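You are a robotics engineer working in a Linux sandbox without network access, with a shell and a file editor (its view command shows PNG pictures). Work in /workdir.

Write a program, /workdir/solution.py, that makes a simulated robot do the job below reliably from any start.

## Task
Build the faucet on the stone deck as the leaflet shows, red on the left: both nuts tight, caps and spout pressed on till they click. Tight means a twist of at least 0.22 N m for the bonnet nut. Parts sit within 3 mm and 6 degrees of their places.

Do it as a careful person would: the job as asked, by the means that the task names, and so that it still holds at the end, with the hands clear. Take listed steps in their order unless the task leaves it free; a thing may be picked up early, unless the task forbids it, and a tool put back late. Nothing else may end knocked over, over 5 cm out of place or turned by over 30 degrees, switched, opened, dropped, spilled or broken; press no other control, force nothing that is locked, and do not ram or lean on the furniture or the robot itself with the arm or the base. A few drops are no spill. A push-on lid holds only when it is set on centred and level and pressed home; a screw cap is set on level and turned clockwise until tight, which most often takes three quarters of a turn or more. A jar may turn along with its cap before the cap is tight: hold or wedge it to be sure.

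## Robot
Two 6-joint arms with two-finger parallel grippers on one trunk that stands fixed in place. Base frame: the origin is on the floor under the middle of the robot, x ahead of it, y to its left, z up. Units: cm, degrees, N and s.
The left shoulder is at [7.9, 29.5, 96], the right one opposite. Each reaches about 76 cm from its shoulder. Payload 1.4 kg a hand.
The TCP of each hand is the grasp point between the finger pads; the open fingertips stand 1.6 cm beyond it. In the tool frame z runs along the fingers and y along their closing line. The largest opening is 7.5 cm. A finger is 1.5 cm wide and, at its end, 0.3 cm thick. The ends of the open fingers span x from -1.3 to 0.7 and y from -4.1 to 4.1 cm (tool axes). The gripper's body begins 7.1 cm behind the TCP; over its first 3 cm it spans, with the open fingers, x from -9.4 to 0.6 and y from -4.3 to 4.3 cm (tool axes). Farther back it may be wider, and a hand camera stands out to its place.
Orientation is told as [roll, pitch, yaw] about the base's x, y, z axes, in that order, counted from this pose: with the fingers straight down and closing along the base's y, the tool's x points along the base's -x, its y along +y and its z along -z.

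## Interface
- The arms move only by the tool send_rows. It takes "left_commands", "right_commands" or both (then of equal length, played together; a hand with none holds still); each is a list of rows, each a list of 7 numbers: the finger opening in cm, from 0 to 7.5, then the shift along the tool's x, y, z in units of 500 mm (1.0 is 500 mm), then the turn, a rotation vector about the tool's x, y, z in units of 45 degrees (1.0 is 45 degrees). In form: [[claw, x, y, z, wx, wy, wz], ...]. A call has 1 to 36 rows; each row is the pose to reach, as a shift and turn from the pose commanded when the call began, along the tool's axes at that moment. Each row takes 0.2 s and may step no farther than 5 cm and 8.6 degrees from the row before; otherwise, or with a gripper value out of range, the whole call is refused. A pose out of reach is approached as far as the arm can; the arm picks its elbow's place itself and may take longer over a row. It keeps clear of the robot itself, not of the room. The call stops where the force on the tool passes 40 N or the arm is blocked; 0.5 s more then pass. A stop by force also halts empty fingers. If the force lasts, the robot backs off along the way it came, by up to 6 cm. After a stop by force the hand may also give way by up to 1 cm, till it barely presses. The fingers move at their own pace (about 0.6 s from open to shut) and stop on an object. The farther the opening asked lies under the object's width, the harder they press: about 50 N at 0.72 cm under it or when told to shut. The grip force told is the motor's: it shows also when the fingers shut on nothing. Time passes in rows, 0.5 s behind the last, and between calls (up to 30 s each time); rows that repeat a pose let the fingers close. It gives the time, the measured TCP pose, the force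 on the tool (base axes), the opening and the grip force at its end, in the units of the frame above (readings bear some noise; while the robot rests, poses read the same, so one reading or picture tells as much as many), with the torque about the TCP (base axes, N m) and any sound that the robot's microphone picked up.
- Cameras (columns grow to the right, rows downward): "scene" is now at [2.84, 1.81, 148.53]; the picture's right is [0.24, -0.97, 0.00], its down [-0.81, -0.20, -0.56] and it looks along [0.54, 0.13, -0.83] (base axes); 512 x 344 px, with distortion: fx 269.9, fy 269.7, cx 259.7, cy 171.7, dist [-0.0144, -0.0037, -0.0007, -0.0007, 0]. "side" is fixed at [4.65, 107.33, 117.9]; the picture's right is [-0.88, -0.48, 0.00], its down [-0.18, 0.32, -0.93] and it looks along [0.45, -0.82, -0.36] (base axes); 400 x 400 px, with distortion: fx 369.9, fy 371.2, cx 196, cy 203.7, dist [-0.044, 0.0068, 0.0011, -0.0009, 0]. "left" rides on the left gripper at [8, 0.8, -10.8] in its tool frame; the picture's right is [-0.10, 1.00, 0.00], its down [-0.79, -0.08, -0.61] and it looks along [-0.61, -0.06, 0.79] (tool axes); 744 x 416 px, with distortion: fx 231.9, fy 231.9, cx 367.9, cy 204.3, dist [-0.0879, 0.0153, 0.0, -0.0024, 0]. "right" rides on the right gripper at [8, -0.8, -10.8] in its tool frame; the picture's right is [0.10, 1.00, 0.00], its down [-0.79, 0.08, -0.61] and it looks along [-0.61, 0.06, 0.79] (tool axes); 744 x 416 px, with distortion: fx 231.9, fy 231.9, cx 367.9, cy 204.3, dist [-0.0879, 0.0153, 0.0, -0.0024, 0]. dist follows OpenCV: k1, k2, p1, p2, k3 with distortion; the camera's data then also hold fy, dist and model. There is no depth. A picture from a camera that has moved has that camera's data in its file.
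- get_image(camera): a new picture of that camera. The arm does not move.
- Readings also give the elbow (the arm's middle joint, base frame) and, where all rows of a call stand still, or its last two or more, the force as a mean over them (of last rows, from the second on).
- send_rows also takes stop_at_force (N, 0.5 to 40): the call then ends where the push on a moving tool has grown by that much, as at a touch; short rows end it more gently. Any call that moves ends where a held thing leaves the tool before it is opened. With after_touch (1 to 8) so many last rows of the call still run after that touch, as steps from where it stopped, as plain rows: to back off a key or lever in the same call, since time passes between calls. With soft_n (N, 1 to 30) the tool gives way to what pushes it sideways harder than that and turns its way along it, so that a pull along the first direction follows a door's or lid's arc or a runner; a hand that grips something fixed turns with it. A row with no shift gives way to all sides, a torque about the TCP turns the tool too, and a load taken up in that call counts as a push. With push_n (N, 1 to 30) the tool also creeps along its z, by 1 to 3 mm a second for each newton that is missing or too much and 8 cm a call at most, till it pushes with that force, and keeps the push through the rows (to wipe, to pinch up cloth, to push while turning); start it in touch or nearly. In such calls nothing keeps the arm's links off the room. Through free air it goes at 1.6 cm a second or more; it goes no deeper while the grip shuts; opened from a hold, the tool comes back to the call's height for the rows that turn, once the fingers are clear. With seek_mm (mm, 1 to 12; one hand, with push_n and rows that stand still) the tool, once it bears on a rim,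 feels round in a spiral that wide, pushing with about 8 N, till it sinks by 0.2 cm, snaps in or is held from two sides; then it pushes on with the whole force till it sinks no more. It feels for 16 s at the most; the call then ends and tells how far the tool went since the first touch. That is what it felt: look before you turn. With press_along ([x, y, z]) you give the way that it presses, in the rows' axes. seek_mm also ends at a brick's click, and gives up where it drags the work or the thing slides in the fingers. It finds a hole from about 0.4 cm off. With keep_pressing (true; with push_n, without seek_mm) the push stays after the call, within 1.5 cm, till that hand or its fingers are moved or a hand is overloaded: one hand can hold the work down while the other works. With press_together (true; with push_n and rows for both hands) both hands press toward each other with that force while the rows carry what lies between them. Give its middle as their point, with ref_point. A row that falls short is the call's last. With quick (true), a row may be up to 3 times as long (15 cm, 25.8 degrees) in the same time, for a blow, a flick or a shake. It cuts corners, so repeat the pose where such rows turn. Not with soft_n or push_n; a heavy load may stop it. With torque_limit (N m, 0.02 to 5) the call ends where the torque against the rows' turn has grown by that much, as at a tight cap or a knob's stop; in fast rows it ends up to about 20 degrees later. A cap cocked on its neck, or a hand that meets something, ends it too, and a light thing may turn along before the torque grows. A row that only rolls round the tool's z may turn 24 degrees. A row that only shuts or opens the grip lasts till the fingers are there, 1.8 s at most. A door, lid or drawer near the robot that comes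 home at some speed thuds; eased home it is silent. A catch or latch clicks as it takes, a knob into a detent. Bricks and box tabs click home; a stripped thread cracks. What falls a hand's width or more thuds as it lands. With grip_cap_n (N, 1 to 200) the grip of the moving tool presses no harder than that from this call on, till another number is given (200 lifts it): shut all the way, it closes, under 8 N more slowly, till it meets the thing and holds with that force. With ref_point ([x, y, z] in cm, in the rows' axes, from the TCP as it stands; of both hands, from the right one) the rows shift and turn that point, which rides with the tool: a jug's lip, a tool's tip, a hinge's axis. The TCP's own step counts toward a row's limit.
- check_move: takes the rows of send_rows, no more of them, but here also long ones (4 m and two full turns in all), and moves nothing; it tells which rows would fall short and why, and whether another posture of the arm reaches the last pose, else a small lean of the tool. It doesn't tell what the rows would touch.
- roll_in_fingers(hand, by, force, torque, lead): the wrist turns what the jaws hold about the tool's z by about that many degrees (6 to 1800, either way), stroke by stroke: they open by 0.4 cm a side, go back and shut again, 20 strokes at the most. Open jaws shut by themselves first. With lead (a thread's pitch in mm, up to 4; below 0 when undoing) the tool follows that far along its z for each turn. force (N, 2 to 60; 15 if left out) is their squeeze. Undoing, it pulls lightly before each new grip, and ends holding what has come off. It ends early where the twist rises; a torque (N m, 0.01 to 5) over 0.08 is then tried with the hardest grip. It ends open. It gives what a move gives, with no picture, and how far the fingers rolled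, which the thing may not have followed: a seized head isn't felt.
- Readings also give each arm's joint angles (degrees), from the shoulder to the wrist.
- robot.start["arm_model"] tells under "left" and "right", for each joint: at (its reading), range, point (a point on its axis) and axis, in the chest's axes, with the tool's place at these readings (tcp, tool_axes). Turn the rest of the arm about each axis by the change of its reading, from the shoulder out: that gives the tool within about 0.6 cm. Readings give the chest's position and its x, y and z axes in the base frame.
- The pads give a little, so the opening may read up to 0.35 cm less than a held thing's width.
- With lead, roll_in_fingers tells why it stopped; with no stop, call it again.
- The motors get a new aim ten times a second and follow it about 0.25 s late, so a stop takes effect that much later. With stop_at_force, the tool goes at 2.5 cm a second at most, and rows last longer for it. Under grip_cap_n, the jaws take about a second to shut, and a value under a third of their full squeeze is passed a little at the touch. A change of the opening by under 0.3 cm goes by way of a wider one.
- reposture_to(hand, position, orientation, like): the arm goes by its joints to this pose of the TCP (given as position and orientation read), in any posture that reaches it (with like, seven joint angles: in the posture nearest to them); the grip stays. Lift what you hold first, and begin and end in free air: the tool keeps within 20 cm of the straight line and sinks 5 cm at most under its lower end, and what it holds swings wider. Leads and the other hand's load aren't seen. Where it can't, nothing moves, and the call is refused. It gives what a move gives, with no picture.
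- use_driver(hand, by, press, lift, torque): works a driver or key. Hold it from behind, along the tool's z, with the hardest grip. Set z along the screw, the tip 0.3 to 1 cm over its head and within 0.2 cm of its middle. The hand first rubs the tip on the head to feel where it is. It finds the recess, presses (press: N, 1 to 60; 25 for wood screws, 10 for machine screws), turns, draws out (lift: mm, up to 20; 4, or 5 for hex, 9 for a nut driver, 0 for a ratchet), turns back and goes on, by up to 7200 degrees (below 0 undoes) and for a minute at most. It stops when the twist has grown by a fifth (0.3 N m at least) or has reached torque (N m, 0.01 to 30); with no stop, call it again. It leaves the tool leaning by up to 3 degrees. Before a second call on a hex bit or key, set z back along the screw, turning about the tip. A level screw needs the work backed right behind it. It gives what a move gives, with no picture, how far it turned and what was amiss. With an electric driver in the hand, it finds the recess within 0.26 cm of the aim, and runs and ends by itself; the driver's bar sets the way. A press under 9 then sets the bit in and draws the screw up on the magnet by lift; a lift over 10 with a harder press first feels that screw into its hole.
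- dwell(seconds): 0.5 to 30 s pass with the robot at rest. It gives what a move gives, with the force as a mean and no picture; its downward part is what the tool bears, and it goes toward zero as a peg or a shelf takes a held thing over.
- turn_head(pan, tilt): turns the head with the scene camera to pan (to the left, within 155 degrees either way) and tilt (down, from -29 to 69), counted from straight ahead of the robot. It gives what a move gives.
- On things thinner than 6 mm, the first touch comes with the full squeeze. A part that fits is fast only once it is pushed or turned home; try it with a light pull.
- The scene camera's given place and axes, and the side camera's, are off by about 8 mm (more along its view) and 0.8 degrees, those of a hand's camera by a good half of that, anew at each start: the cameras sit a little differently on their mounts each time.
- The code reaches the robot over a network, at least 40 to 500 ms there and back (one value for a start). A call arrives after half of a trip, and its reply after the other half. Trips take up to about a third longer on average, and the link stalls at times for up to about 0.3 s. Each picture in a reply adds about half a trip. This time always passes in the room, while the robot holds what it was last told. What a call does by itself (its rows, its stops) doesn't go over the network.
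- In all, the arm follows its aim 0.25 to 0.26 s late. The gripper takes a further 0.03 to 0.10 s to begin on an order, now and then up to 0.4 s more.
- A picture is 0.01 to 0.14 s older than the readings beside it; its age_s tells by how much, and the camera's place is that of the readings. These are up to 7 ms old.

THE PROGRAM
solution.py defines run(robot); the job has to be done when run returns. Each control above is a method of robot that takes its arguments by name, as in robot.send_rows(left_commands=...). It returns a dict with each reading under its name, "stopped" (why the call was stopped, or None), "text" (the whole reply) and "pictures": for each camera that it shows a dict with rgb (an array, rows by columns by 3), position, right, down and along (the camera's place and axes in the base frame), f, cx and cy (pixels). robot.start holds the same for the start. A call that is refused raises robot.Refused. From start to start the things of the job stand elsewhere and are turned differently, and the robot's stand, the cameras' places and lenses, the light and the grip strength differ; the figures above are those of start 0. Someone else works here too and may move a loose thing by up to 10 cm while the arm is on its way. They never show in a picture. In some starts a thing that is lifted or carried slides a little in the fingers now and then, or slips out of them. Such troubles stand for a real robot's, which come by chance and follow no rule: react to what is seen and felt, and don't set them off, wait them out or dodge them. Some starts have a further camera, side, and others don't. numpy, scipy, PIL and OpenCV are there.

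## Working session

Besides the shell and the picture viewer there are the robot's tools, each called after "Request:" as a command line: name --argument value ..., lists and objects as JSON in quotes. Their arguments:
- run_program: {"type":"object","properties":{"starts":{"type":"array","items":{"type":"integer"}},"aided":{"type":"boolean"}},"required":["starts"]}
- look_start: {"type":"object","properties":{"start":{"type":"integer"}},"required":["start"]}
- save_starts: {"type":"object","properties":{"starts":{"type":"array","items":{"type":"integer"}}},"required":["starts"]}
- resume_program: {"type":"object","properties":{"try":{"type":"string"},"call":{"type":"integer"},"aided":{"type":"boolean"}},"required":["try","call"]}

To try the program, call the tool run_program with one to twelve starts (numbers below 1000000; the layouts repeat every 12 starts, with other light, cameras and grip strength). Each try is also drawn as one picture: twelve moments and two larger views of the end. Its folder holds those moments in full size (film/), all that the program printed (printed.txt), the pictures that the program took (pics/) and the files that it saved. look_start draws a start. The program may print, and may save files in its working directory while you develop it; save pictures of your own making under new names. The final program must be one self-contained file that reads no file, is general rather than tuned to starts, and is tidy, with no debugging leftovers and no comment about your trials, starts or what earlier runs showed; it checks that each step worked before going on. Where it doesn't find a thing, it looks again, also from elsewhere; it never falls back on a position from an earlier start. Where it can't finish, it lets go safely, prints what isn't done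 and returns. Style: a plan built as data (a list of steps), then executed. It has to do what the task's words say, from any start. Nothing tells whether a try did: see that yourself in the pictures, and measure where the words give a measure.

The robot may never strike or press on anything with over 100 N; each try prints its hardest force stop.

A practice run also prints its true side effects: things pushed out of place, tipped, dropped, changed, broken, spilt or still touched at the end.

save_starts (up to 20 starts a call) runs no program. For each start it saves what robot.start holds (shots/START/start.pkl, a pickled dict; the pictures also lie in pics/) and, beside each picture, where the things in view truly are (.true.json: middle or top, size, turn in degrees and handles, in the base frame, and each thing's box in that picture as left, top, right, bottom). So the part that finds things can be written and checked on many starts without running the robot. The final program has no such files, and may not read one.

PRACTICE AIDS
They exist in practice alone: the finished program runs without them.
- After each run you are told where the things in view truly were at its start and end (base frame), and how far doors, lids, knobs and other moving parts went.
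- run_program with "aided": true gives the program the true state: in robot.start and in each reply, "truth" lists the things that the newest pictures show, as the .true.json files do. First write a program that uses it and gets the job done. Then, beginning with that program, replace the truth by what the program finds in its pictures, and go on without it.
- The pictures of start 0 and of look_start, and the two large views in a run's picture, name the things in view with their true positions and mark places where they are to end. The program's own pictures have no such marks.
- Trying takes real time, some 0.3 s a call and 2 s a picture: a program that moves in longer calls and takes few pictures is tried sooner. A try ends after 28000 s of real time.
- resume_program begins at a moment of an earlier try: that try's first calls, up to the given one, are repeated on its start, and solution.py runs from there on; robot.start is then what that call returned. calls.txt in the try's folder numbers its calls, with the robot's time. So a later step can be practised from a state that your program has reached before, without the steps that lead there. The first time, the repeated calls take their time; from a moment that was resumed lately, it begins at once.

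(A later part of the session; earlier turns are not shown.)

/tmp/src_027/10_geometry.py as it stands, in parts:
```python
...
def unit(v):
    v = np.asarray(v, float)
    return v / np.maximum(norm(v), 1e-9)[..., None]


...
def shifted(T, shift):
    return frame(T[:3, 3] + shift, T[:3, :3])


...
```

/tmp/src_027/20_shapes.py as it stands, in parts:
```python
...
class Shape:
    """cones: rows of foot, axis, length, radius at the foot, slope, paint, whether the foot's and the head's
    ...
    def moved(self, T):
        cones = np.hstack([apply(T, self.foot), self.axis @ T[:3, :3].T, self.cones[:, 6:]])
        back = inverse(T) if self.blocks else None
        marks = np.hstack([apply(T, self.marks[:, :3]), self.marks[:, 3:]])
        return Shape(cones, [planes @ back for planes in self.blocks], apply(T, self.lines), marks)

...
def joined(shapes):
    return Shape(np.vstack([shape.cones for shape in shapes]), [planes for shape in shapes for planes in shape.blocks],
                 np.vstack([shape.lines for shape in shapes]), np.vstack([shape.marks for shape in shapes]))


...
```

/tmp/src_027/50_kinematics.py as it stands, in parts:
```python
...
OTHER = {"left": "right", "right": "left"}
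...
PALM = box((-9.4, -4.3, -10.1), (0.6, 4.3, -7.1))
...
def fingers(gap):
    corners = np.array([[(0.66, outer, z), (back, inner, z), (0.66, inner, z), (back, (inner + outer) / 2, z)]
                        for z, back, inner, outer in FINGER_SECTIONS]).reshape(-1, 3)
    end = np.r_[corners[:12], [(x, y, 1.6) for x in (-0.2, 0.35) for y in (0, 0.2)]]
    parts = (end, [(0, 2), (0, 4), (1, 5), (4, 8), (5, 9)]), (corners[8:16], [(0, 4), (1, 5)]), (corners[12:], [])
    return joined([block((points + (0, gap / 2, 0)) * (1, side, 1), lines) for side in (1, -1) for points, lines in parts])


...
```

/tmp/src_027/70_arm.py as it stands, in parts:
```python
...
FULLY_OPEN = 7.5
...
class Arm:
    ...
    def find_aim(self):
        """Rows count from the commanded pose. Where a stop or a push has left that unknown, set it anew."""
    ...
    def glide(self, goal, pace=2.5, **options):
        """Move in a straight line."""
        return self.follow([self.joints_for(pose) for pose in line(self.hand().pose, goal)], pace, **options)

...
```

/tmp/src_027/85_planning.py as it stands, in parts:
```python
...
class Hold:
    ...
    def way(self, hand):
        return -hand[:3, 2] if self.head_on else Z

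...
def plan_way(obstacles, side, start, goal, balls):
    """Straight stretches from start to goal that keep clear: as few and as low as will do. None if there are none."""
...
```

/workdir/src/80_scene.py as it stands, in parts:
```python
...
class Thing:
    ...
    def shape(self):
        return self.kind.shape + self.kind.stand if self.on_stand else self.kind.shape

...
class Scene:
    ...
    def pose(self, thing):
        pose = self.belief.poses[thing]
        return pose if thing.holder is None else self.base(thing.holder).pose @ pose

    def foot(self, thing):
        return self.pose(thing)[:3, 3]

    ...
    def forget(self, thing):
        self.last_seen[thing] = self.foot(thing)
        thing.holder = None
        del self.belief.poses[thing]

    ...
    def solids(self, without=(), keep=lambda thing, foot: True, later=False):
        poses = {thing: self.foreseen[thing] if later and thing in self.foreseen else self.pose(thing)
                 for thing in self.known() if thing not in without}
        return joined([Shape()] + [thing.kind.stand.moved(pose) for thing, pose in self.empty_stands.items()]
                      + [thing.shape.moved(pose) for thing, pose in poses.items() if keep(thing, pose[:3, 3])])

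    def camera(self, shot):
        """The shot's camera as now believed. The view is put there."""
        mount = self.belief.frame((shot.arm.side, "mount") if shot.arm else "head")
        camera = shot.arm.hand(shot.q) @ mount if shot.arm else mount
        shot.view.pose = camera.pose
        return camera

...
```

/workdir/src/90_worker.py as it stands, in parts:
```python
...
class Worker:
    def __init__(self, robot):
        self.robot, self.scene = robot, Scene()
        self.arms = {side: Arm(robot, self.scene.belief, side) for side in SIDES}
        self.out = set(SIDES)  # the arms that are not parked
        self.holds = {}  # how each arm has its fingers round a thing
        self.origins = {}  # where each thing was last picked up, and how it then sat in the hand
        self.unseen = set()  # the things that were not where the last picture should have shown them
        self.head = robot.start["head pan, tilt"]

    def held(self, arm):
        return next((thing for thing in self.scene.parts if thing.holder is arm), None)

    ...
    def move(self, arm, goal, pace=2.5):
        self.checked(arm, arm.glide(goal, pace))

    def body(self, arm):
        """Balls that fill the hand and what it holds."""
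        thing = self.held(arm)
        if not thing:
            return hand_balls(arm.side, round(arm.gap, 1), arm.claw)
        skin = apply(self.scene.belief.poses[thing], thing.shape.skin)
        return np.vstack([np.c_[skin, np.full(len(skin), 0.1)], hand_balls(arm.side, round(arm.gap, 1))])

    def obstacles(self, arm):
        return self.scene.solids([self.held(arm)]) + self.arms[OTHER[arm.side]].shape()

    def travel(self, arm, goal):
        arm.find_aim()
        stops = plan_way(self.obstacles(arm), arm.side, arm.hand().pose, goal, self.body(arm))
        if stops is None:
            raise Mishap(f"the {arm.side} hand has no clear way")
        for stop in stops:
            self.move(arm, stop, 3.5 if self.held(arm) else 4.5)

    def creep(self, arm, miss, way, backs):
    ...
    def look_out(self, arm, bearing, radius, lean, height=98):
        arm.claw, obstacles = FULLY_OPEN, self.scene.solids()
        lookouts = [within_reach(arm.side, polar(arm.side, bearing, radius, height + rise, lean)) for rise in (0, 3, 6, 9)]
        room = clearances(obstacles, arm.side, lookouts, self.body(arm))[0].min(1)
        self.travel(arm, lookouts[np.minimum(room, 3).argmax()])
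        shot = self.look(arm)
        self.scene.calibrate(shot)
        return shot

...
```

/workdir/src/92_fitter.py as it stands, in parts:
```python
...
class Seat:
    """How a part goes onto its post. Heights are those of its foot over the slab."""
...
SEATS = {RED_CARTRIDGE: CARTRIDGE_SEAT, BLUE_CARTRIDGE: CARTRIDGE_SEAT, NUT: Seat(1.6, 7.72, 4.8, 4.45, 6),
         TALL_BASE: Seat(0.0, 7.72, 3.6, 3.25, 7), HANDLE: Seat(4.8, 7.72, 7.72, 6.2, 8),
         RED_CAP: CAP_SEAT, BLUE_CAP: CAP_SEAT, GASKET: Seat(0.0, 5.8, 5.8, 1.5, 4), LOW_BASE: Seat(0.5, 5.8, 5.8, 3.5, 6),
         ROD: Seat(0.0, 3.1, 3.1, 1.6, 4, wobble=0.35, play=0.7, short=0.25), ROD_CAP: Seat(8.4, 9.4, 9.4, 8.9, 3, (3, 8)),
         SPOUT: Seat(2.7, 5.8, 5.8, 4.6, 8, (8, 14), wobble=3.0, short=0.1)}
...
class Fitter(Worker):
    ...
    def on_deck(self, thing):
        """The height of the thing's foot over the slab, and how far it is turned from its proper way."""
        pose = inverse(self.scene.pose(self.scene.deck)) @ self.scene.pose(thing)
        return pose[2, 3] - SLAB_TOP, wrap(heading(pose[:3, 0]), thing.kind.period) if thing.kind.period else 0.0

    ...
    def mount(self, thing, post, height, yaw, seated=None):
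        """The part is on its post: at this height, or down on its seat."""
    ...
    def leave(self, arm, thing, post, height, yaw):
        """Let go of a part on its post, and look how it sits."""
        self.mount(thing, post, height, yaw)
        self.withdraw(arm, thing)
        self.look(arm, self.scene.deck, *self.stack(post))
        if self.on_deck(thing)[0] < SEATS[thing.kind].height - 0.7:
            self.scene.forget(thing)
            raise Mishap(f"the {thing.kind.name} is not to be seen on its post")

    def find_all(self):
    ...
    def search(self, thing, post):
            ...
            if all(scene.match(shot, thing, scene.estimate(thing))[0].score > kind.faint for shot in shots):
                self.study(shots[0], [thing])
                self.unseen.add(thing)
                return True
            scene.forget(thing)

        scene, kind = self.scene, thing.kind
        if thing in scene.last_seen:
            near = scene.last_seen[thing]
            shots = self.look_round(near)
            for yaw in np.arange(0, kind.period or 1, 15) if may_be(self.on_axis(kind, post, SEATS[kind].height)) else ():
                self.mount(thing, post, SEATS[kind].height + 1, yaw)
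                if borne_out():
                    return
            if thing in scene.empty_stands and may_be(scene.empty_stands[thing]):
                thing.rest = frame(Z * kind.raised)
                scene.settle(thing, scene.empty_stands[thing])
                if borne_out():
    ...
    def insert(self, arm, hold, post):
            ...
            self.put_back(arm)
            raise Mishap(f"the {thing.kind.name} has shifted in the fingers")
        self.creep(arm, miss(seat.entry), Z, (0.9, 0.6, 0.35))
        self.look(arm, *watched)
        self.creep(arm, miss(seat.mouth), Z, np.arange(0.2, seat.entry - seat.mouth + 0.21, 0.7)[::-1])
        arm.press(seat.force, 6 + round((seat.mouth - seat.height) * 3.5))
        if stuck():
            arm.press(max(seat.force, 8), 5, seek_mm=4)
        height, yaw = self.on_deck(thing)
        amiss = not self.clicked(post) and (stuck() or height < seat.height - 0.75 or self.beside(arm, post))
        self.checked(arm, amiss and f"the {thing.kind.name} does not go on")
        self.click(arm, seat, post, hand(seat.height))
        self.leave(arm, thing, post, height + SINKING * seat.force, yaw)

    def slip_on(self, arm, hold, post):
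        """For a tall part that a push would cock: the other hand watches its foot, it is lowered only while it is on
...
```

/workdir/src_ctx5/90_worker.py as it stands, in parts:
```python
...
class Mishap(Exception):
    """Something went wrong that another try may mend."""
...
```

```bash
cd /workdir; cat dev/spy.py; cat dev/build.sh; ls runs | tail -30 | tr '\n' ' '
```

```text
import pickle, time, os, io, traceback
np.set_printoptions(precision=2, suppress=True, linewidth=250)
TRUE_NAME = {'deck': 'faucet deck', 'tall base': 'tall handle base', 'gasket': 'spout gasket', 'low base': 'low spout base', 'spout': 'gooseneck spout'}
RESUME = None
ONLY = None
_print = print
def print(*a):
    with open("trace.txt", "a") as f: _print(*a, file=f)


class Spy:
    def __init__(self, robot):
        self._r, self.start, self.Refused, self.calls, self.truth, self.time, self.log, self.looks = robot, robot.start, robot.Refused, 0, None, 0, [], []
    def __getattr__(self, name):
        if name.startswith("__"): raise AttributeError(name)
        f = getattr(self._r, name)
        def call(**kw):
            self.calls += 1
            try: r = f(**kw)
            except self.Refused as e: print(f"    [{self.calls}] REFUSED {name}: {e}"[:200]); raise
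            self.time = r.get("time", self.time)
            if name == "get_image": self.truth, self.pic = r.get("truth"), r["pictures"][kw["camera"]]
            else:
                self.last = r
                ex = [l for l in r["text"].split("\n") if l and not l.startswith(("left", "right", "chest", "head", "time", "stops so"))]
                if ex: print(f"    [{self.calls}]", " | ".join(ex)[:260])
            return r
        return call


def true_of(w, thing):
    sc = w.scene; c = apply(sc.pose(thing), (-4.05 if thing.kind is SPOUT else 0, 0, thing.kind.height / 2))
    ts = [t for t in w.robot.truth or [] if t["name"] == TRUE_NAME.get(thing.kind.name, thing.kind.name)]
    return (min(ts, key=lambda t: norm(np.array(t["centre"]) - c)) if ts else None), c


def gauge(w):
    t, c = true_of(w, w.scene.deck)
    if t: w.true_deck = upright((*t["centre"][:2], 74), t["yaw"] + 90)
    return w.true_deck @ inverse(w.scene.pose(w.scene.deck)) if hasattr(w, "true_deck") else np.eye(4)


def tell(w, thing):
    t, c = true_of(w, thing)
    if not t: return "(no truth)"
    G = gauge(w); e = apply(G, c) - t["centre"]; s = f"err {e} tilt {t['tilt']}/{angle_between(w.scene.pose(thing)[:3, 2], Z):.0f}"
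    if thing.kind.period: s += f" yawerr {wrap(heading((G @ w.scene.pose(thing))[:3, 0]) - t['yaw'] - 90, thing.kind.period):.0f}"
    if thing.holder is not None and hasattr(w, "true_deck"):
        s += f" deckpos {apply(inverse(w.true_deck), t['centre'])[:2]} foot {t['foot_top_z'][0] - 74 - SLAB_TOP:.1f}"
        if thing.kind.period: s += f" yaw {wrap(t['yaw'] + 90 - heading(w.true_deck[:3, 0]), thing.kind.period):.0f}"
    return s


def patch(cls, name):
    def deco(f):
        old = getattr(cls, name)
        setattr(cls, name, lambda self, *a, **k: f(old, self, *a, **k))
    return deco

SCORES = []
@patch(Scene, "match")
def _(old, self, shot, thing, *a, **k):
    r = old(self, shot, thing, *a, **k); SCORES.append((thing, r[0].score, r[0].share)); return r


class Keeper(pickle.Pickler):
    def persistent_id(self, obj):
        if isinstance(obj, Spy): return "robot"
        if isinstance(obj, (type, Kind)) and getattr(obj, "__module__", "") == Kind.__module__ or isinstance(obj, Kind):
            for k, v in globals().items():
                if v is obj: return k

def dumps(obj):
    f = io.BytesIO(); Keeper(f).dump(obj); return f.getvalue()

def loads(data, robot=None):
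    u = pickle.Unpickler(io.BytesIO(data)); u.persistent_load = lambda k: robot if k == "robot" else globals()[k]; return u.load()


@patch(Worker, "look")
def _(old, self, arm, *things):
    SCORES.clear(); view = arm.look()
    os.makedirs("looks", exist_ok=True)
    pic = dict(self.robot.pic); pic["rgb"] = cv2.imencode(".png", pic["rgb"][..., ::-1])[1]
    leg, self.leg = self.leg, None
    open(f"looks/{self.robot.calls:04d}.pkl", "wb").write(dumps(dict(pic=pic, worker=self, side=arm.side, things=things, truth=self.robot.truth)))
    self.leg = leg; arm.look = lambda: view; SEEN.clear()
    try: shot = old(self, arm, *things)
    finally: del arm.look
    if things:
        main = things[-1]; sc = lambda t: "/".join(f"{s:.2f}"[1:] for th, s, sh in SCORES if th is t)
        print(f"    look[{self.robot.calls}]", " ".join(f"{''.join(x[0] for x in t.kind.name.split())}:{'FT'[int(SEEN[t])]}{sc(t)}" for t in things if SEEN.get(t) is not None), tell(self, main) if self.scene.known([main]) else "")
    return shot

SEEN = {}
@patch(Scene, "observe")
def _(old, self, shot, thing, *a, **k):
    SEEN[thing] = old(self, shot, thing, *a, **k); return SEEN[thing]

@patch(Fitter, "search")
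def _(old, self, thing, post):
    n = self.robot.calls
    try: old(self, thing, post)
    finally:
        ts = [(t["centre"], t["tilt"]) for t in self.robot.truth or [] if t["name"] == TRUE_NAME.get(thing.kind.name, thing.kind.name)]
        print(f"  searched[{n}] {thing.kind.name}: truth {ts}", (self.scene.foot(thing), "fitted" * thing.fitted, tell(self, thing)) if self.scene.known([thing]) else "NOT FOUND")

@patch(Worker, "drag")
def _(old, self, thing, hook, slide):
    print(f"  drag {thing.kind.name} at {self.scene.foot(thing)} {hook} {slide}"); return old(self, thing, hook, slide)

DROPS = {}
@patch(Worker, "pick_up")
def _(old, self, thing, hold):
    old(self, thing, hold); arm = thing.holder; start = int(os.getcwd().split("start")[-1])
    for drop in DROPS.get(start, []):
        if drop[0] is thing.kind:
            DROPS[start].remove(drop); print("  FORCED DROP", drop[1:])
            hand = arm.hand().pose; spot = min(free_spots(self.scene, thing), key=lambda p: norm(p - hand[:3, 3]) + 50 * (p[2] > 78) * (len(drop) < 4))
            goal = swung(hand, turn(hand[:3, 1] * drop[2]), hand[:3, 3]); goal[:3, 3] = spot + Z * drop[1]
            self.travel(arm, within_reach(arm.side, goal, 2)); arm.grip(7.5); self.checked(arm, arm.grip(0.0))

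def hold_text(h, T):
    H = h.hand(T); return f"{h.side} lean {h.grip.lean} tip {h.grip.tip}{f' bite {h.grip.bite}' * bool(h.grip.bite)} off {wrap(hand_yaw(H) - heading(outward(h.side, T[:3, 3]))):.0f} spare {solve(h.side, H)[1]:.1f}{' head-on' * h.head_on}"

@patch(Worker, "approach")
def _(old, self, thing, hold):
    print(f"  approach {thing.kind.name} at {self.scene.foot(thing)}", hold_text(hold, self.scene.pose(thing))); return old(self, thing, hold)

@patch(Worker, "creep")
def _(old, self, arm, miss, way, backs):
    n = self.robot.calls; old(self, arm, miss, way, backs); print(f"    crept in {self.robot.calls - n}, miss", miss() + way * backs[-1])

@patch(Worker, "shut")
def _(old, self, arm, thing):
    try: old(self, arm, thing)
    finally: print(f"    shut gap {arm.gap} force {self.robot.last[arm.side + '_gripper_force']}")

@patch(Worker, "set_down")
def _(old, self, arm, hold, pose, rest):
    print(f"  set_down at {pose[:3, 3]} tilt {angle_between(pose[:3, 2], Z):.0f}", hold_text(hold, pose)); return old(self, arm, hold, pose, rest)

@patch(Fitter, "insert")
def _(old, self, arm, hold, post):
    print(f"  insert", hold_text(hold, self.on_axis(self.held(arm).kind, post, SEATS[self.held(arm).kind].height))); return old(self, arm, hold, post)

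@patch(Fitter, "slip_on")
def _(old, self, arm, hold, post):
    print(f"  slip_on", hold_text(hold, self.on_axis(self.held(arm).kind, post, SEATS[self.held(arm).kind].height))); return old(self, arm, hold, post)

@patch(Fitter, "beside")
def _(old, self, arm, post):
    n = self.robot.calls; r = old(self, arm, post)
    if self.robot.calls > n: print("    beside?", r, [round(s[1], 2) for s in SCORES], tell(self, self.held(arm)))
    return r

@patch(Arm, "align")
def _(old, self, goal, pivot, rise, *a, **o):
    before = step_between(self.hand().pose, goal, pivot); r = old(self, goal, pivot, rise, *a, **o)
    print(f"    align[{self.robot.calls}] {o.get('push_n', '')} rise {rise:.2f} {before[:2]}{before[3:].round(0)} -> {step_between(self.hand().pose, goal, pivot).round(1)} F {self.force}")
    return r

@patch(Fitter, "swing")
def _(old, self, arm, pose, angle, **o):
    r = old(self, arm, pose, angle, **o)
    if o: print(f"    swung to {wrap(hand_yaw(arm.hand().pose) - hand_yaw(self.holds[arm].hand(pose))):.0f} of {angle:.0f} F {arm.force} T {arm.torque} gap {arm.gap}")
    return r

@patch(Arm, "press")
def _(old, self, force, rows, *a, **o):
    r = old(self, force, rows, *a, **o); w = self.robot.worker; th = w.held(self)
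    print(f"    press[{self.robot.calls}] {force} {o or ''} F {self.force} gap {self.gap}", "foot", apply(inverse(w.scene.pose(w.scene.deck)), w.scene.foot(th)) - Z * SLAB_TOP if th else "")
    return r

@patch(Arm, "play")
def _(old, self, aims, **o):
    lost = self.aim_lost; r = old(self, aims, **o)
    self.robot.log.append(dict(call=self.robot.calls, side=self.side, aim=aims[-1], lost=lost, read=self.read, F=self.force, T=self.torque, gap=self.gap, o=o, n=len(aims), stopped=r, t=self.robot.time))
    return r

@patch(Worker, "survey")
def _(old, self, things):
    try: old(self, things)
    finally:
        sc = self.scene; print("  surveyed, missing:", [t.kind.name for t in sc.things if not sc.known([t])])
        if self.robot.truth and sc.known([sc.deck]):
            G = gauge(self); print("  off:", [(t.kind.name, round(norm(apply(G, c) - tr["centre"]), 1)) for t in sc.known(sc.parts) for tr, c in [true_of(self, t)] if tr and norm(apply(G, c) - tr["centre"]) > 0.7])


def checkpoint(fitter, index):
    fitter.leg = None; open(f"state_{index}.pkl", "wb").write(dumps((fitter, fitter.robot.calls))); pickle.dump(fitter.robot.log, open("moves.pkl", "wb"))


def run(robot):
    spy = Spy(robot); first = 0; start = int(os.getcwd().split("start")[-1])
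    if RESUME:
        fitter, spy.calls = loads(open(f"/workdir/runs/{RESUME[0]}/state_{RESUME[1]}.pkl", "rb").read(), spy); first = RESUME[1]
    else: fitter = Fitter(spy)
    spy.worker = fitter; failed = []
    try:
        for index, step in enumerate(PLAN):
            if index < first or ONLY and not ONLY(start, index, step): continue
            if step[0] != "draw_near": checkpoint(fitter, index); print(f"STEP {index} {describe(step)} call {spy.calls} t {spy.time} cpu {time.process_time():.0f}")
            if step[1:] and step[1:] in [PLAN[i][1:] for i in failed]: continue
            try: ok = carry_out(fitter, step)
            except Exception: print(traceback.format_exc()); ok = False
            if not ok:
                failed.append(index); print("FAILED", index)
                if len(failed) > 2 or index == 0: break
                with contextlib.suppress(Mishap): fitter.recover()
                if not carry_out(fitter, ("stand_clear",)): break
        carry_out(fitter, ("stand_clear",))
    except Exception: print(traceback.format_exc()); failed.append("crash")
    with contextlib.suppress(Exception): print("CLICKED", [p for p in POSTS if fitter.clicked(p)])
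    checkpoint(fitter, "end"); print("END", failed, f"calls {spy.calls} t {spy.time} cpu {time.process_time():.0f}"); _print("END", failed, f"calls {spy.calls} t {spy.time} cpu {time.process_time():.0f}")
#!/bin/bash
# usage: dev/build.sh extra.py ...   -> solution.py
cd /workdir && cat src/*.py "$@" > solution.py && python3 -m py_compile solution.py && wc -l solution.py
024_start37 024_start38 024_start39 024_start40 024_start41 025_start37 026_start42 026_start43 026_start44 026_start45 026_start46 026_start47 027_start36 027_start43 027_start44 027_start45 028_start48 028_start49 028_start50 028_start51 028_start52 028_start53 029_start38 029_start51 030_start54 030_start55 030_start56 030_start57 030_start58 030_start59 
```

```bash
cd /workdir; for d in runs/027_* runs/028_* runs/030_*; do echo "== $d"; grep -E "^(fit|press_home) white" $d/trace.txt | cut -c1-150; done 2>&1 | head -80
```

```text
== runs/027_start36
== runs/027_start43
fit white rod cap guide: the white rod cap does not go on
== runs/027_start44
fit white rod cap guide: the white rod cap does not go on
fit white rod cap guide: the white rod cap does not go on
fit white rod cap guide: the white rod cap does not go on
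fit white rod cap guide: the white rod cap does not go on
fit white rod cap guide: the white rod cap does not go on
fit white rod cap guide: the white rod cap does not go on
fit white rod cap guide: the white rod cap does not go on
fit white rod cap guide: the white rod cap does not go on
== runs/027_start45
== runs/028_start48
== runs/028_start49
== runs/028_start50
== runs/028_start51
== runs/028_start52
== runs/028_start53
== runs/030_start54
== runs/030_start55
== runs/030_start56
== runs/030_start57
== runs/030_start58
== runs/030_start59
press_home white rod cap guide: the white rod cap does not go home
```

```bash
cd /workdir; for d in runs/026_* runs/028_* runs/030_*; do echo "== $d"; awk '/^STEP 46/,/^STEP 48/' $d/trace.txt | grep -E "press\[|align\[|snap|pop|approach" | awk '{ if ($1 ~ /^align/) printf "a%s ", $2; else if ($1 ~ /^press/) printf "P%s ", $2; else if ($0 ~ /snap/) printf "SNAP "; else if ($0 ~ /pop/) printf "POP "; else printf "| " }'; echo; done 2>&1 | paste - - 
```

```text
== runs/026_start42	
== runs/026_start43	
== runs/026_start44	
== runs/026_start45	
== runs/026_start46	
== runs/026_start47	
== runs/028_start48	| P3 a3 a3 a3 a3 a3 a8 a8 SNAP a8 
== runs/028_start49	| P3 | P3 a3 a3 a3 a3 a3 a8 a8 SNAP a8 
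== runs/028_start50	| P3 a3 a3 a3 a3 a3 a8 a8 a8 a8 a8 | P3 a3 a3 a3 a3 a3 SNAP a8 
== runs/028_start51	
== runs/028_start52	| P3 a3 a3 a3 a3 a3 a8 a8 SNAP a8 
== runs/028_start53	| P3 a3 a3 SNAP a3 
== runs/030_start54	| P3 a3 a3 a3 a3 a3 a8 a8 SNAP a8 
== runs/030_start55	| P3 a3 a3 a3 a3 a3 a8 a8 a8 a8 a8 | P3 a3 a3 SNAP a3 
== runs/030_start56	| P3 a3 a3 a3 a3 a3 a8 a8 SNAP a8 
== runs/030_start57	| P3 | P3 SNAP P8 
== runs/030_start58	| P3 | P3 a3 a3 a3 a3 a3 a8 a8 a8 SNAP a8 
== runs/030_start59	| P3 | P3 a3 a3 a3 a3 a3 a8 a8 a8 a8 a8 | P3 a3 a3 a3 a3 a3 a8 a8 a8 a8 a8 | P3 a3 a3 a3 a3 a3 a8 a8 SNAP a8 
```

```bash
cd /workdir; awk '/^STEP 46/,/^STEP 48/' runs/030_start59/trace.txt | cut -c1-200 | tail -75
```

```text
STEP 46 fit white rod cap guide call 632 t 1454.1 cpu 504
  approach white rod cap at [ 37.95 -20.8   74.17] right lean 36 tip 0.75 off -18 spare 30.9
    look[636] d:T.73 t:T.73 wrc:T.34/.35 err [ 0.3  -0.06 -0.03] tilt 0/1
    look[638] wrc:T.32/.31 err [ 0.27 -0.09  0.01] tilt 0/1
    crept in 4, miss [-0.01 -0.01  0.17]
    shut gap 1.6 force 59.9
    look[645] wrc:T.36/.36 err [ 0.44 -0.09  0.12] tilt 0/2 deckpos [-17.04 -37.84] foot -2.7
  set_down at [41.   4.5 74. ] tilt 0 right lean 36 tip 0.75 off 0 spare 15.4
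    look[649] d:T.43/.43 wrc:T.38/.38 err [ 0.1  -0.07  0.16] tilt 2/0 deckpos [-14.66 -12.58] foot -3.2
    press[651] 3  F [-5.9 -5.6 10.3] gap 1.6 foot [-14.45 -12.59  -6.58]
  approach white rod cap at [40.93  4.34 74.  ] left lean 45 tip 0.75 off 3 spare 24.6
    look[658] d:T.77 t:T.72 wrc:T.34/.35 err [ 0.19 -0.25  0.08] tilt 0/0
    look[660] wrc:T.35/.36 err [ 0.14 -0.24  0.1 ] tilt 0/0
    crept in 6, miss [ 0.06 -0.01  0.12]
    shut gap 1.63 force 60.0
    look[669] wrc:T.35/.37 err [ 0.18 -0.31  0.19] tilt 0/2 deckpos [-14.67 -12.48] foot -2.9
  insert left lean 45 tip 0.75 off 5 spare 9.1
    look[672] lr:T.33 wrc:T.47 err [ 0.   -0.02  0.02] tilt 3/1 deckpos [ 4.02 -0.29] foot 13.3
    look[674] d:T.39/.39 lr:T.32 wrc:T.46 err [ 0.07 -0.   -0.01] tilt 2/2 deckpos [ 3.41 -0.02] foot 10.5
    crept in 3, miss [-0.08 -0.02 -0.06]
    look[678] d:T.38/.38 lr:T.32 wrc:T.45 err [0.04 0.01 0.04] tilt 3/2 deckpos [3.9 0.1] foot 9.9
    crept in 1, miss [-0.   -0.07  0.02]
    press[680] 3  F [-5.9  1.7  4.2] gap 1.63 foot [4.33 0.01 8.41]
    align[681] 3 rise 0.00 [-0.52  0.05][-0. -1.  0.] -> [-0.4  0.1  0.1  0.   0.6  0.2] F [ 5.8 -1.9  4.1]
    align[682] 3 rise 0.00 [-0.41  0.06][1. 4. 0.] -> [-0.3  0.1  0.2  0.4  1.8 -0.2] F [-6.3  2.6  5.8]
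    align[683] 3 rise 0.00 [-0.34  0.13][ 3. -1. -0.] -> [-0.4  0.2  0.2  1.1  0.2 -0.7] F [ 5.  -1.1  6.2]
    align[684] 3 rise 0.00 [-0.35  0.22][-4.  1. -1.] -> [-0.2 -0.2  0.2 -1.5  0.9  0.1] F [ 6.8 -2.6  6. ]
    align[685] 3 rise 0.00 [-0.22 -0.25][ 0. -3.  0.] -> [-0.1  0.2  0.2  0.8 -0.2  0.5] F [ 5.8 -0.5  5.6]
    align[686] 8 rise 0.00 [-0.12  0.16][1. 2. 0.] -> [-0.3  0.2  0.5  0.5  1.7 -0. ] F [-6.8  2.2  6.9]
    align[687] 8 rise 0.00 [-0.27  0.16][ 1.  5. -0.] -> [-0.3 -0.1  0.6  0.1  1.2 -0.2] F [-5.8  2.4  8.9]
    align[688] 8 rise 0.00 [-0.32 -0.08][ 2. -1. -0.] -> [-0.2  0.2  0.5  0.6  0.2 -0.6] F [ 2.3 -0.4  9.2]
    align[689] 8 rise 0.00 [-0.21  0.21][-4.  1. -1.] -> [-0.2 -0.2  0.6 -0.7  0.9  0.4] F [ 3.3 -1.3 10.1]
    align[690] 8 rise 0.00 [-0.27 -0.18][ 1. -3.  0.] -> [-0.2  0.2  0.6  0.9 -0.5  0.1] F [ 4.4 -1.4  9.2]
    look[695] d:T.37/.38 lr:T.31 wrc:T.25 err [-0.09  0.02  0.08] tilt 7/1 deckpos [3.9 0.1] foot 8.3
STEP 47 press_home white rod cap guide call 695 t 1577.9 cpu 516
  approach white rod cap at [59.82 16.42 88.94] left lean 52 tip 0.75 off 3 spare 12.4
    look[697] ch:T.39/.40 bic:T.67 lr:T.37 wrc:T.25 err [-0.1   0.05  0.09] tilt 7/1 deckpos [3.9 0.1] foot 8.3
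    look[699] wrc:T.22 err [-0.1   0.05  0.09] tilt 7/0 deckpos [3.9 0.1] foot 8.3
    crept in 4, miss [-0.09 -0.   -0.07]
    shut gap 1.63 force 59.9
    press[705] 3  F [-0.1 -0.3  6. ] gap 1.63 foot 
    align[706] 3 rise 0.00 [-0.25  0.16][0. 1. 0.] -> [-0.2  0.1  0.1  0.3  0.7  0.1] F [-0.1  0.3  6.1]
    align[707] 3 rise 0.00 [-0.2   0.14][1. 4. 0.] -> [-0.3  0.1  0.3  0.4  1.3  0.2] F [-11.7   4.    7.2]
    align[708] 3 rise 0.00 [-0.29  0.14][ 2. -1.  0.] -> [-0.1  0.2  0.1  0.6 -0.3 -0. ] F [ 6.4 -0.7  4.6]
    align[709] 3 rise 0.00 [-0.13  0.22][-4.  1.  0.] -> [-0.2 -0.1  0.1 -1.1  0.6  0.5] F [ 2.9 -2.5  5.2]
    align[710] 3 rise 0.00 [-0.19 -0.11][ 1. -3.  1.] -> [-0.1  0.1  0.1  0.8 -0.   0.4] F [ 3.1 -1.4  5.5]
    align[711] 8 rise 0.00 [-0.13  0.14][1. 2. 0.] -> [-0.3  0.1  0.3  0.5  1.3 -0.1] F [-9.4  2.9  9.7]
    align[712] 8 rise 0.00 [-0.24  0.11][ 1.  4. -0.] -> [-0.2  0.   0.3  0.3  1.  -0.2] F [-9.   3.   9.3]
    align[713] 8 rise 0.00 [-0.2   0.02][ 2. -1. -0.] -> [-0.2  0.1  0.3  0.1 -0.1 -0.4] F [-1.6  0.4  7.9]
    align[714] 8 rise 0.00 [-0.16  0.13][-5.  1. -0.] -> [-0.2 -0.1  0.3 -0.9  0.5  0.1] F [ 0.9 -1.5 10.3]
    align[715] 8 rise 0.00 [-0.22 -0.14][ 1. -3.  0.] -> [-0.1  0.2  0.3  1.1 -0.1  0.1] F [ 1.1  0.8 10.8]
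    look[720] lr:T.33 wrc:T.28 err [0.02 0.08 0.14] tilt 0/1 deckpos [ 3.81 -0.  ] foot 8.4
press_home white rod cap guide: the white rod cap does not go home
  approach white rod cap at [59.82 16.39 89.  ] left lean 52 tip 0.75 off -2 spare 12.1
    look[722] ch:T.37/.37 bic:T.65 lr:T.42 wrc:T.25 err [-0.01  0.06  0.08] tilt 0/1 deckpos [ 3.81 -0.  ] foot 8.4
    look[724] wrc:T.26 err [-0.02  0.06  0.07] tilt 0/1 deckpos [ 3.81 -0.  ] foot 8.4
    crept in 4, miss [-0.03 -0.06  0.06]
    shut gap 1.63 force 59.8
    press[730] 3  F [-3.6  1.3  5.2] gap 1.63 foot 
    align[731] 3 rise 0.00 [-0.53  0.12][0. 2. 0.] -> [-0.5  0.1  0.1  0.3  1.1  0. ] F [-4.6  1.2  4.9]
    align[732] 3 rise 0.00 [-0.45  0.07][1. 4. 0.] -> [-0.4  0.1  0.3  0.4  1.6 -0. ] F [-7.8  2.2  5.9]
    align[733] 3 rise 0.00 [-0.44  0.11][ 2. -1. -0.] -> [-0.3  0.2  0.2  0.6  0.2 -0.4] F [ 4.9 -1.6  6.1]
    align[734] 3 rise 0.00 [-0.25  0.23][-4.  2. -0.] -> [-0.3 -0.2  0.2 -1.1  0.9 -0.1] F [ 5.9 -1.9  5. ]
    align[735] 3 rise 0.00 [-0.33 -0.19][ 1. -3. -0.] -> [-0.1  0.2  0.2  1.1 -0.5  0.5] F [ 5.1 -0.2  5.7]
    align[736] 8 rise 0.00 [-0.1   0.24][2. 1. 0.] -> [-0.2  0.2  0.4  0.7  1.5 -0.1] F [-5.7  2.3  7.4]
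    align[737] 8 rise 0.00 [-0.22  0.23][ 2.  4. -0.] -> [-0.2 -0.1  0.4 -0.   1.5 -0.1] F [-5.   1.9  8.5]
    [738] heard: snap
    align[738] 8 rise 0.00 [-0.18 -0.1 ][ 2. -1. -0.] -> [-0.1  0.1  0.4  0.7 -0.5  0. ] F [4.4 0.1 9.9]
    look[743] d:T.35/.37 lr:T.37 wrc:T.24 err [-0.23  0.17  0.22] tilt 2/1 deckpos [ 4.02 -0.19] foot 8.4
STEP 48 fit spout shank call 743 t 1655.0 cpu 520
```

```bash
cd /workdir; rm -rf /tmp/src_030; cp -r src /tmp/src_030; cat > /tmp/e1.py <<'EOF'
def sub(path, old, new):
    s = open(path).read(); assert s.count(old) == 1, (path, old, s.count(old)); open(path, "w").write(s.replace(old, new))

sub("src/92_fitter.py", '''        if self.on_deck(thing)[0] < SEATS[thing.kind].height - 0.7:
            self.scene.forget(thing)
            raise Mishap(f"the {thing.kind.name} is not to be seen on its post")
''', '''        height, yaw = self.on_deck(thing)
        if height < SEATS[thing.kind].height - 1.5:
            self.scene.forget(thing)
            raise Mishap(f"the {thing.kind.name} is not to be seen on its post")
        if height < SEATS[thing.kind].height - 0.3:
            self.mount(thing, post, height, yaw)
''')
sub("src/92_fitter.py", "near = scene.last_seen[thing]\n", "near = scene.last_seen[thing][:3, 3]\n")
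sub("src/92_fitter.py", "Seat(8.4, 9.4, 9.4, 8.9, 3, (3, 8))", "Seat(8.4, 9.4, 9.4, 8.9, 3, (3, 8, 13))")
sub("src/80_scene.py", "self.last_seen[thing] = self.foot(thing)", "self.last_seen[thing] = self.pose(thing)")
sub("src/80_scene.py", '''    def camera(self, shot):
''', '''    def hazards(self, without=()):
        """The solids, and each thing whose place is unknown where it was last seen: it may be there still."""
        lost = [thing.shape.moved(pose) for thing, pose in self.last_seen.items() if thing not in self.belief.poses]
        return joined([self.solids(without), *lost])

    def camera(self, shot):
''')
sub("src/90_worker.py", '''        return self.scene.solids([self.held(arm)]) + self.arms[OTHER[arm.side]].shape()

    def travel(self, arm, goal):
        arm.find_aim()
        stops = plan_way(self.obstacles(arm), arm.side, arm.hand().pose, goal, self.body(arm))
        if stops is None:
            raise Mishap(f"the {arm.side} hand has no clear way")
        for stop in stops:
            self.move(arm, stop, 3.5 if self.held(arm) else 4.5)
''', '''        return self.scene.hazards([self.held(arm)]) + self.arms[OTHER[arm.side]].shape() + self.snag

    def travel(self, arm, goal):
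        """A hand that is stopped on its way goes back, and keeps off that place on its next way."""
        arm.find_aim()
        start, load = arm.hand().pose, self.held(arm)
        stops = plan_way(self.obstacles(arm), arm.side, start, goal, self.body(arm))
        if stops is None:
            raise Mishap(f"the {arm.side} hand has no clear way")
        for behind, stop in zip([start, *stops], stops):
            try:
                self.move(arm, stop, 3.5 if load else 4.5)
            except Mishap:
                if arm.aim_lost and self.held(arm) is load:
                    hand = arm.hand().pose
                    self.snag = (fingers(arm.gap) + PALM).moved(shifted(hand, 3 * unit((stop - behind)[:3, 3])))
                    arm.find_aim()
                    arm.glide(behind)
                raise
        self.snag = Shape()
''')
sub("src/90_worker.py", "arm.claw, obstacles = FULLY_OPEN, self.scene.solids()", "arm.claw, obstacles = FULLY_OPEN, self.scene.hazards()")
sub("src/90_worker.py", '''        self.head = robot''', '''        self.snag = Shape()  # where a hand has just been stopped by something
        self.head = robot''')
EOF
python3 /tmp/e1.py; grep -n "last_seen" src/*.py dev/*.py | cut -c1-170; sed -n 1,118p src/10_geometry.py | grep -n -A3 "def unit"; sed -n 112,145p src/50_kinematics.py
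```

```text
src/80_scene.py:60:        self.empty_stands, self.last_seen, self.letdowns = {}, {}, []
src/80_scene.py:87:        self.last_seen[thing] = self.pose(thing)
src/80_scene.py:124:        lost = [thing.shape.moved(pose) for thing, pose in self.last_seen.items() if thing not in self.belief.poses]
src/80_scene.py:282:        if thing not in self.last_seen:
src/92_fitter.py:116:        if thing in scene.last_seen:
src/92_fitter.py:117:            near = scene.last_seen[thing][:3, 3]
dev/m1.py:29:def forget(self,thing): self.last_seen[thing]=self.foot(thing); self.kept=self.pose(thing); thing.holder=None; del self.belief.poses[thing]
34:def unit(v):
35-    v = np.asarray(v, float)
36-    return v / np.maximum(norm(v), 1e-9)[..., None]
37-
HAND_CORNERS = np.array([(x, sign * y, z) for x, y, z in ((0.1, 0.5, 1.6), (-9.4, 4.3, -7.1), (10, 1.2, -11)) for sign in (1, -1)])
PALM = box((-9.4, -4.3, -10.1), (0.6, 4.3, -7.1))
BEHIND_PALM = tube([(-4.4, 0, -10), (-4.4, 0, -20)], LINK_RADIUS) + tube([(0, 0, -11.6), (10.5, 0, -11.6)], 2.0)


@lru_cache(64)
def fingers(gap):
    corners = np.array([[(0.66, outer, z), (back, inner, z), (0.66, inner, z), (back, (inner + outer) / 2, z)]
                        for z, back, inner, outer in FINGER_SECTIONS]).reshape(-1, 3)
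    end = np.r_[corners[:12], [(x, y, 1.6) for x in (-0.2, 0.35) for y in (0, 0.2)]]
    parts = (end, [(0, 2), (0, 4), (1, 5), (4, 8), (5, 9)]), (corners[8:16], [(0, 4), (1, 5)]), (corners[12:], [])
    return joined([block((points + (0, gap / 2, 0)) * (1, side, 1), lines) for side in (1, -1) for points, lines in parts])


def chain(a, b):
    """Balls (x, y, z, radius) from a to b, close enough to stand for a rod."""
    a, b = np.array(a, float), np.array(b, float)
    return np.linspace(a, b, math.ceil(norm(b[:3] - a[:3]) / max(0.45, (a[3] + b[3]) / 2)) + 1)


@lru_cache(64)
def hand_balls(side, *gaps):
    """Balls that fill the hand, its camera and the wrist, with the fingers at each of these openings."""
    rods = []
    for z, back, inner, outer in FINGER_SECTIONS:
        r = (outer - inner) / 2
        rods.append([(0.66 - r, inner + r, z, r), (back / 2, inner + 0.8 * r, z, 0.8 * r), (back + r / 2, inner + r / 2, z, r / 2)])
    finger = np.vstack([chain(*ends) for near, far in zip(rods, rods[1:]) for ends in zip(near, far)]
                       + [chain((-0.15, 0.1, 1.5, 0.1), (0.3, 0.1, 1.5, 0.1))])
    balls = [(finger + (0, gap / 2, 0, 0)) * (1, sign, 1, 1) for gap in gaps for sign in (1, -1)]
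    balls += [chain((x, -2.8, -8.6, 1.9), (x, 2.8, -8.6, 1.9)) for x in np.linspace(-7.9, -0.9, 4)]
    cube = apply(CAMERA_MOUNT[side], list(itertools.product((-1.0, 0, 1.0), (-1.0, 1.0), (-2.3, -0.3))))
    return np.vstack(balls + [np.c_[cube, np.full(len(cube), 0.45)], chain((0, 0, -11.6, 1.0), (8.8, 0, -11.6, 1.0)),
                              chain((-4.4, 0, -11, 3.5), (-4.4, 0, -19, LINK_RADIUS))])
```

```bash
cd /workdir; cat > /tmp/e2.py <<'EOF'
def sub(path, old, new):
    s = open(path).read(); assert s.count(old) == 1, (path, old, s.count(old)); open(path, "w").write(s.replace(old, new))
sub("src/90_worker.py", " + self.arms[OTHER[arm.side]].shape() + self.snag\n", " + self.arms[OTHER[arm.side]].shape()\n")
sub("src/90_worker.py", '''        start, load = arm.hand().pose, self.held(arm)
        stops = plan_way(self.obstacles(arm), arm.side, start, goal, self.body(arm))
''', '''        start, load = arm.hand().pose, self.held(arm)
        stops, self.snag = plan_way(self.obstacles(arm) + self.snag, arm.side, start, goal, self.body(arm)), Shape()
''')
sub("src/90_worker.py", '''                raise
        self.snag = Shape()
''', '''                raise
''')
sub("src/90_worker.py", '''                    hand = arm.hand().pose
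                    self.snag = (fingers(arm.gap) + PALM).moved(shifted(hand, 3 * unit((stop - behind)[:3, 3])))
''', '''                    self.snag = (fingers(arm.gap) + PALM).moved(shifted(arm.hand().pose, 3 * unit((stop - behind)[:3, 3])))
''')
sub("dev/m1.py", "self.last_seen[thing]=self.foot(thing)", "self.last_seen[thing]=self.pose(thing)")
EOF
python3 /tmp/e2.py; cat dev/m1.py; cd dev; time python3 m1.py 1 2>&1 | tail -8
```

```text
from p1 import *
class Mock:
    class Refused(Exception): pass
    def __init__(s,n):
        s.start=pickle.load(open(f'/workdir/shots/{n}/start.pkl','rb')); s.r=dict(s.start); s.t=0; s.calls=0; s.pics=0; s.turned=0; s.minspare=9; s.room=(9,)
    def send_rows(s,left_commands=None,right_commands=None,**o):
        side='left' if left_commands else 'right'; rows=left_commands or right_commands; arm=s.w.arms[side]; prev=np.eye(4); s.calls+=1
        assert 1<=len(rows)<=36
        for r in rows:
            T=frame(np.array(r[1:4])*50,turn(np.array(r[4:])*45)); st=step_between(prev,T,prev[:3,3]); prev=T
            assert norm(st[:3])<=5 and norm(st[3:])<=8.6,st
            q,sp=solve(side,arm.aim@T); s.minspare=min(s.minspare,sp)
            assert ((q>JOINT_RANGE[:,0])&(q<JOINT_RANGE[:,1])).all(),q
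        P=arm.aim@T; text=''; stopped=None; th=s.w.held(arm)
        if 'push_n' in o and s.w.holds and not (th and s.w.leg.stop):
            if th: P=shifted(P,Z*(SEATS[th.kind].height+th.kind.raised-s.w.on_deck(th)[0]))
            text='heard: snap'*(o['push_n']>7.5 and (not th or bool(SEATS[th.kind].click_forces)) and s.clicky)
        s.r[side+'_ft_torque']=[0,0,0]
        if 'torque_limit' in o:
            s.turned+=1
            if s.turned%9==0 and o['torque_limit']<0.2: s.r[side+'_ft_torque']=[0,0,0.7]
        s.r[side+'_position']=P[:3,3]; s.r[side+'_orientation']=Rotation.from_matrix(P[:3,:3]@FINGERS_DOWN).as_euler('xyz',degrees=True)
        s.r[side+'_finger_gap']=rows[-1][0] or (s.w.holds[arm].grip.width-0.1 if arm in s.w.holds else 0); s.t+=0.2*len(rows)+0.8
        return dict(s.r,text=text,stopped=stopped,time=s.t)
    def reposture_to(s,**k): s.t+=1; s.calls+=1; return dict(s.r,text='')
def look(self,arm,*things):
    self.robot.pics+=1
Worker.look=look; Worker.study=lambda *a:None; Scene.calibrate=lambda *a:None
def forget(self,thing): self.last_seen[thing]=self.pose(thing); self.kept=self.pose(thing); thing.holder=None; del self.belief.poses[thing]
Scene.forget=forget
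def search(self,thing,post): self.scene.belief.assign(thing,self.scene.belief.fixed(self.scene.kept),spread(.1,.1))
Fitter.search=search
LOG=[]
def wrapm(cls,name,f):
    old=getattr(cls,name); setattr(cls,name,lambda self,*a:(LOG.append(f(self,*a)),old(self,*a))[1])
ab=lambda t:''.join(w[0] for w in t.kind.name.split())
wrapm(Worker,'drag',lambda w,t,h,s:f'{ab(t)} drag {h.side[0]}{h.lean}/{h.roll}/{h.past} {s[:2].round()}')
wrapm(Worker,'set_down',lambda w,a,h,p,r:f'{ab(w.held(a))} relay({w.leg.cost:.0f})')
wrapm(Fitter,'swing',lambda *a:'') if 0 else 0
_pw=plan_watch
def pw(o,wa,side,points):
    r=_pw(o,wa,side,points); e=[points[0]-(p@CAMERA_MOUNT[side])[:3,3] for p in r]; LOG.append('watch '+side[0]+' '+' '.join(f'{norm(v):.0f}@{heading(v):.0f}/{np.degrees(np.arcsin(-v[2]/norm(v))):.0f}' for v in e)); return r
import lib; lib.plan_watch=pw
wrapm(Fitter,'slip_on',lambda w,a,h,p:f'spout {h.grip.tip} {desc(h,w.on_axis(SPOUT,p,2.7))}')
def mock(seed):
    n=seed%12; rb=Mock(n); f=Fitter(rb); rb.w=f; sc,put=true_scene(n); t0=time.process_time(); rng=np.random.default_rng(seed); k=seed>=12
    G=upright(k*rng.normal(0,1,3)*(.6,.6,0),k*rng.normal(0,1.0)); own=lambda:upright(k*rng.normal(0,1,3)*(.15,.15,.07),k*rng.normal(0,1))
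    for a,b in zip(sc.things,f.scene.things):
        if sc.known([a]): f.scene.belief.assign(b,f.scene.belief.fixed(G@sc.pose(a)@own()),spread(0.1,0.1))
    for pan,los in ROUNDS:
        for side in SIDES:
            for b,r,l in los[side]: f.travel(f.employ(side),within_reach(side,polar(side,b,r,98,l)))
    for step in PLAN[1:]+[("stand_clear",)]:
        rb.clicky=len(step)>1 and bool(SEATS[step[1]].click_forces)
        if not carry_out(f,step):
            print("FAILED",step[0]); break
    print(seed,n,f'calls {rb.calls} pics {rb.pics} t {rb.t:.0f} cpu {time.process_time()-t0:.0f} minspare {rb.minspare:.2f}','; '.join(LOG),flush=True); LOG.clear(); return f
if __name__=='__main__':
    for n in map(int,sys.argv[1:]): mock(n)
1 1 calls 559 pics 134 t 1223 cpu 33 minspare 1.26 tb drag r61/90/0.4 [-2. -5.]; wrc relay(8); spout 10.6 R78/6.2/-10; watch l 29@-20/7 25@-75/18
real	0m34.035s
user	0m32.535s
sys	0m1.331s
```

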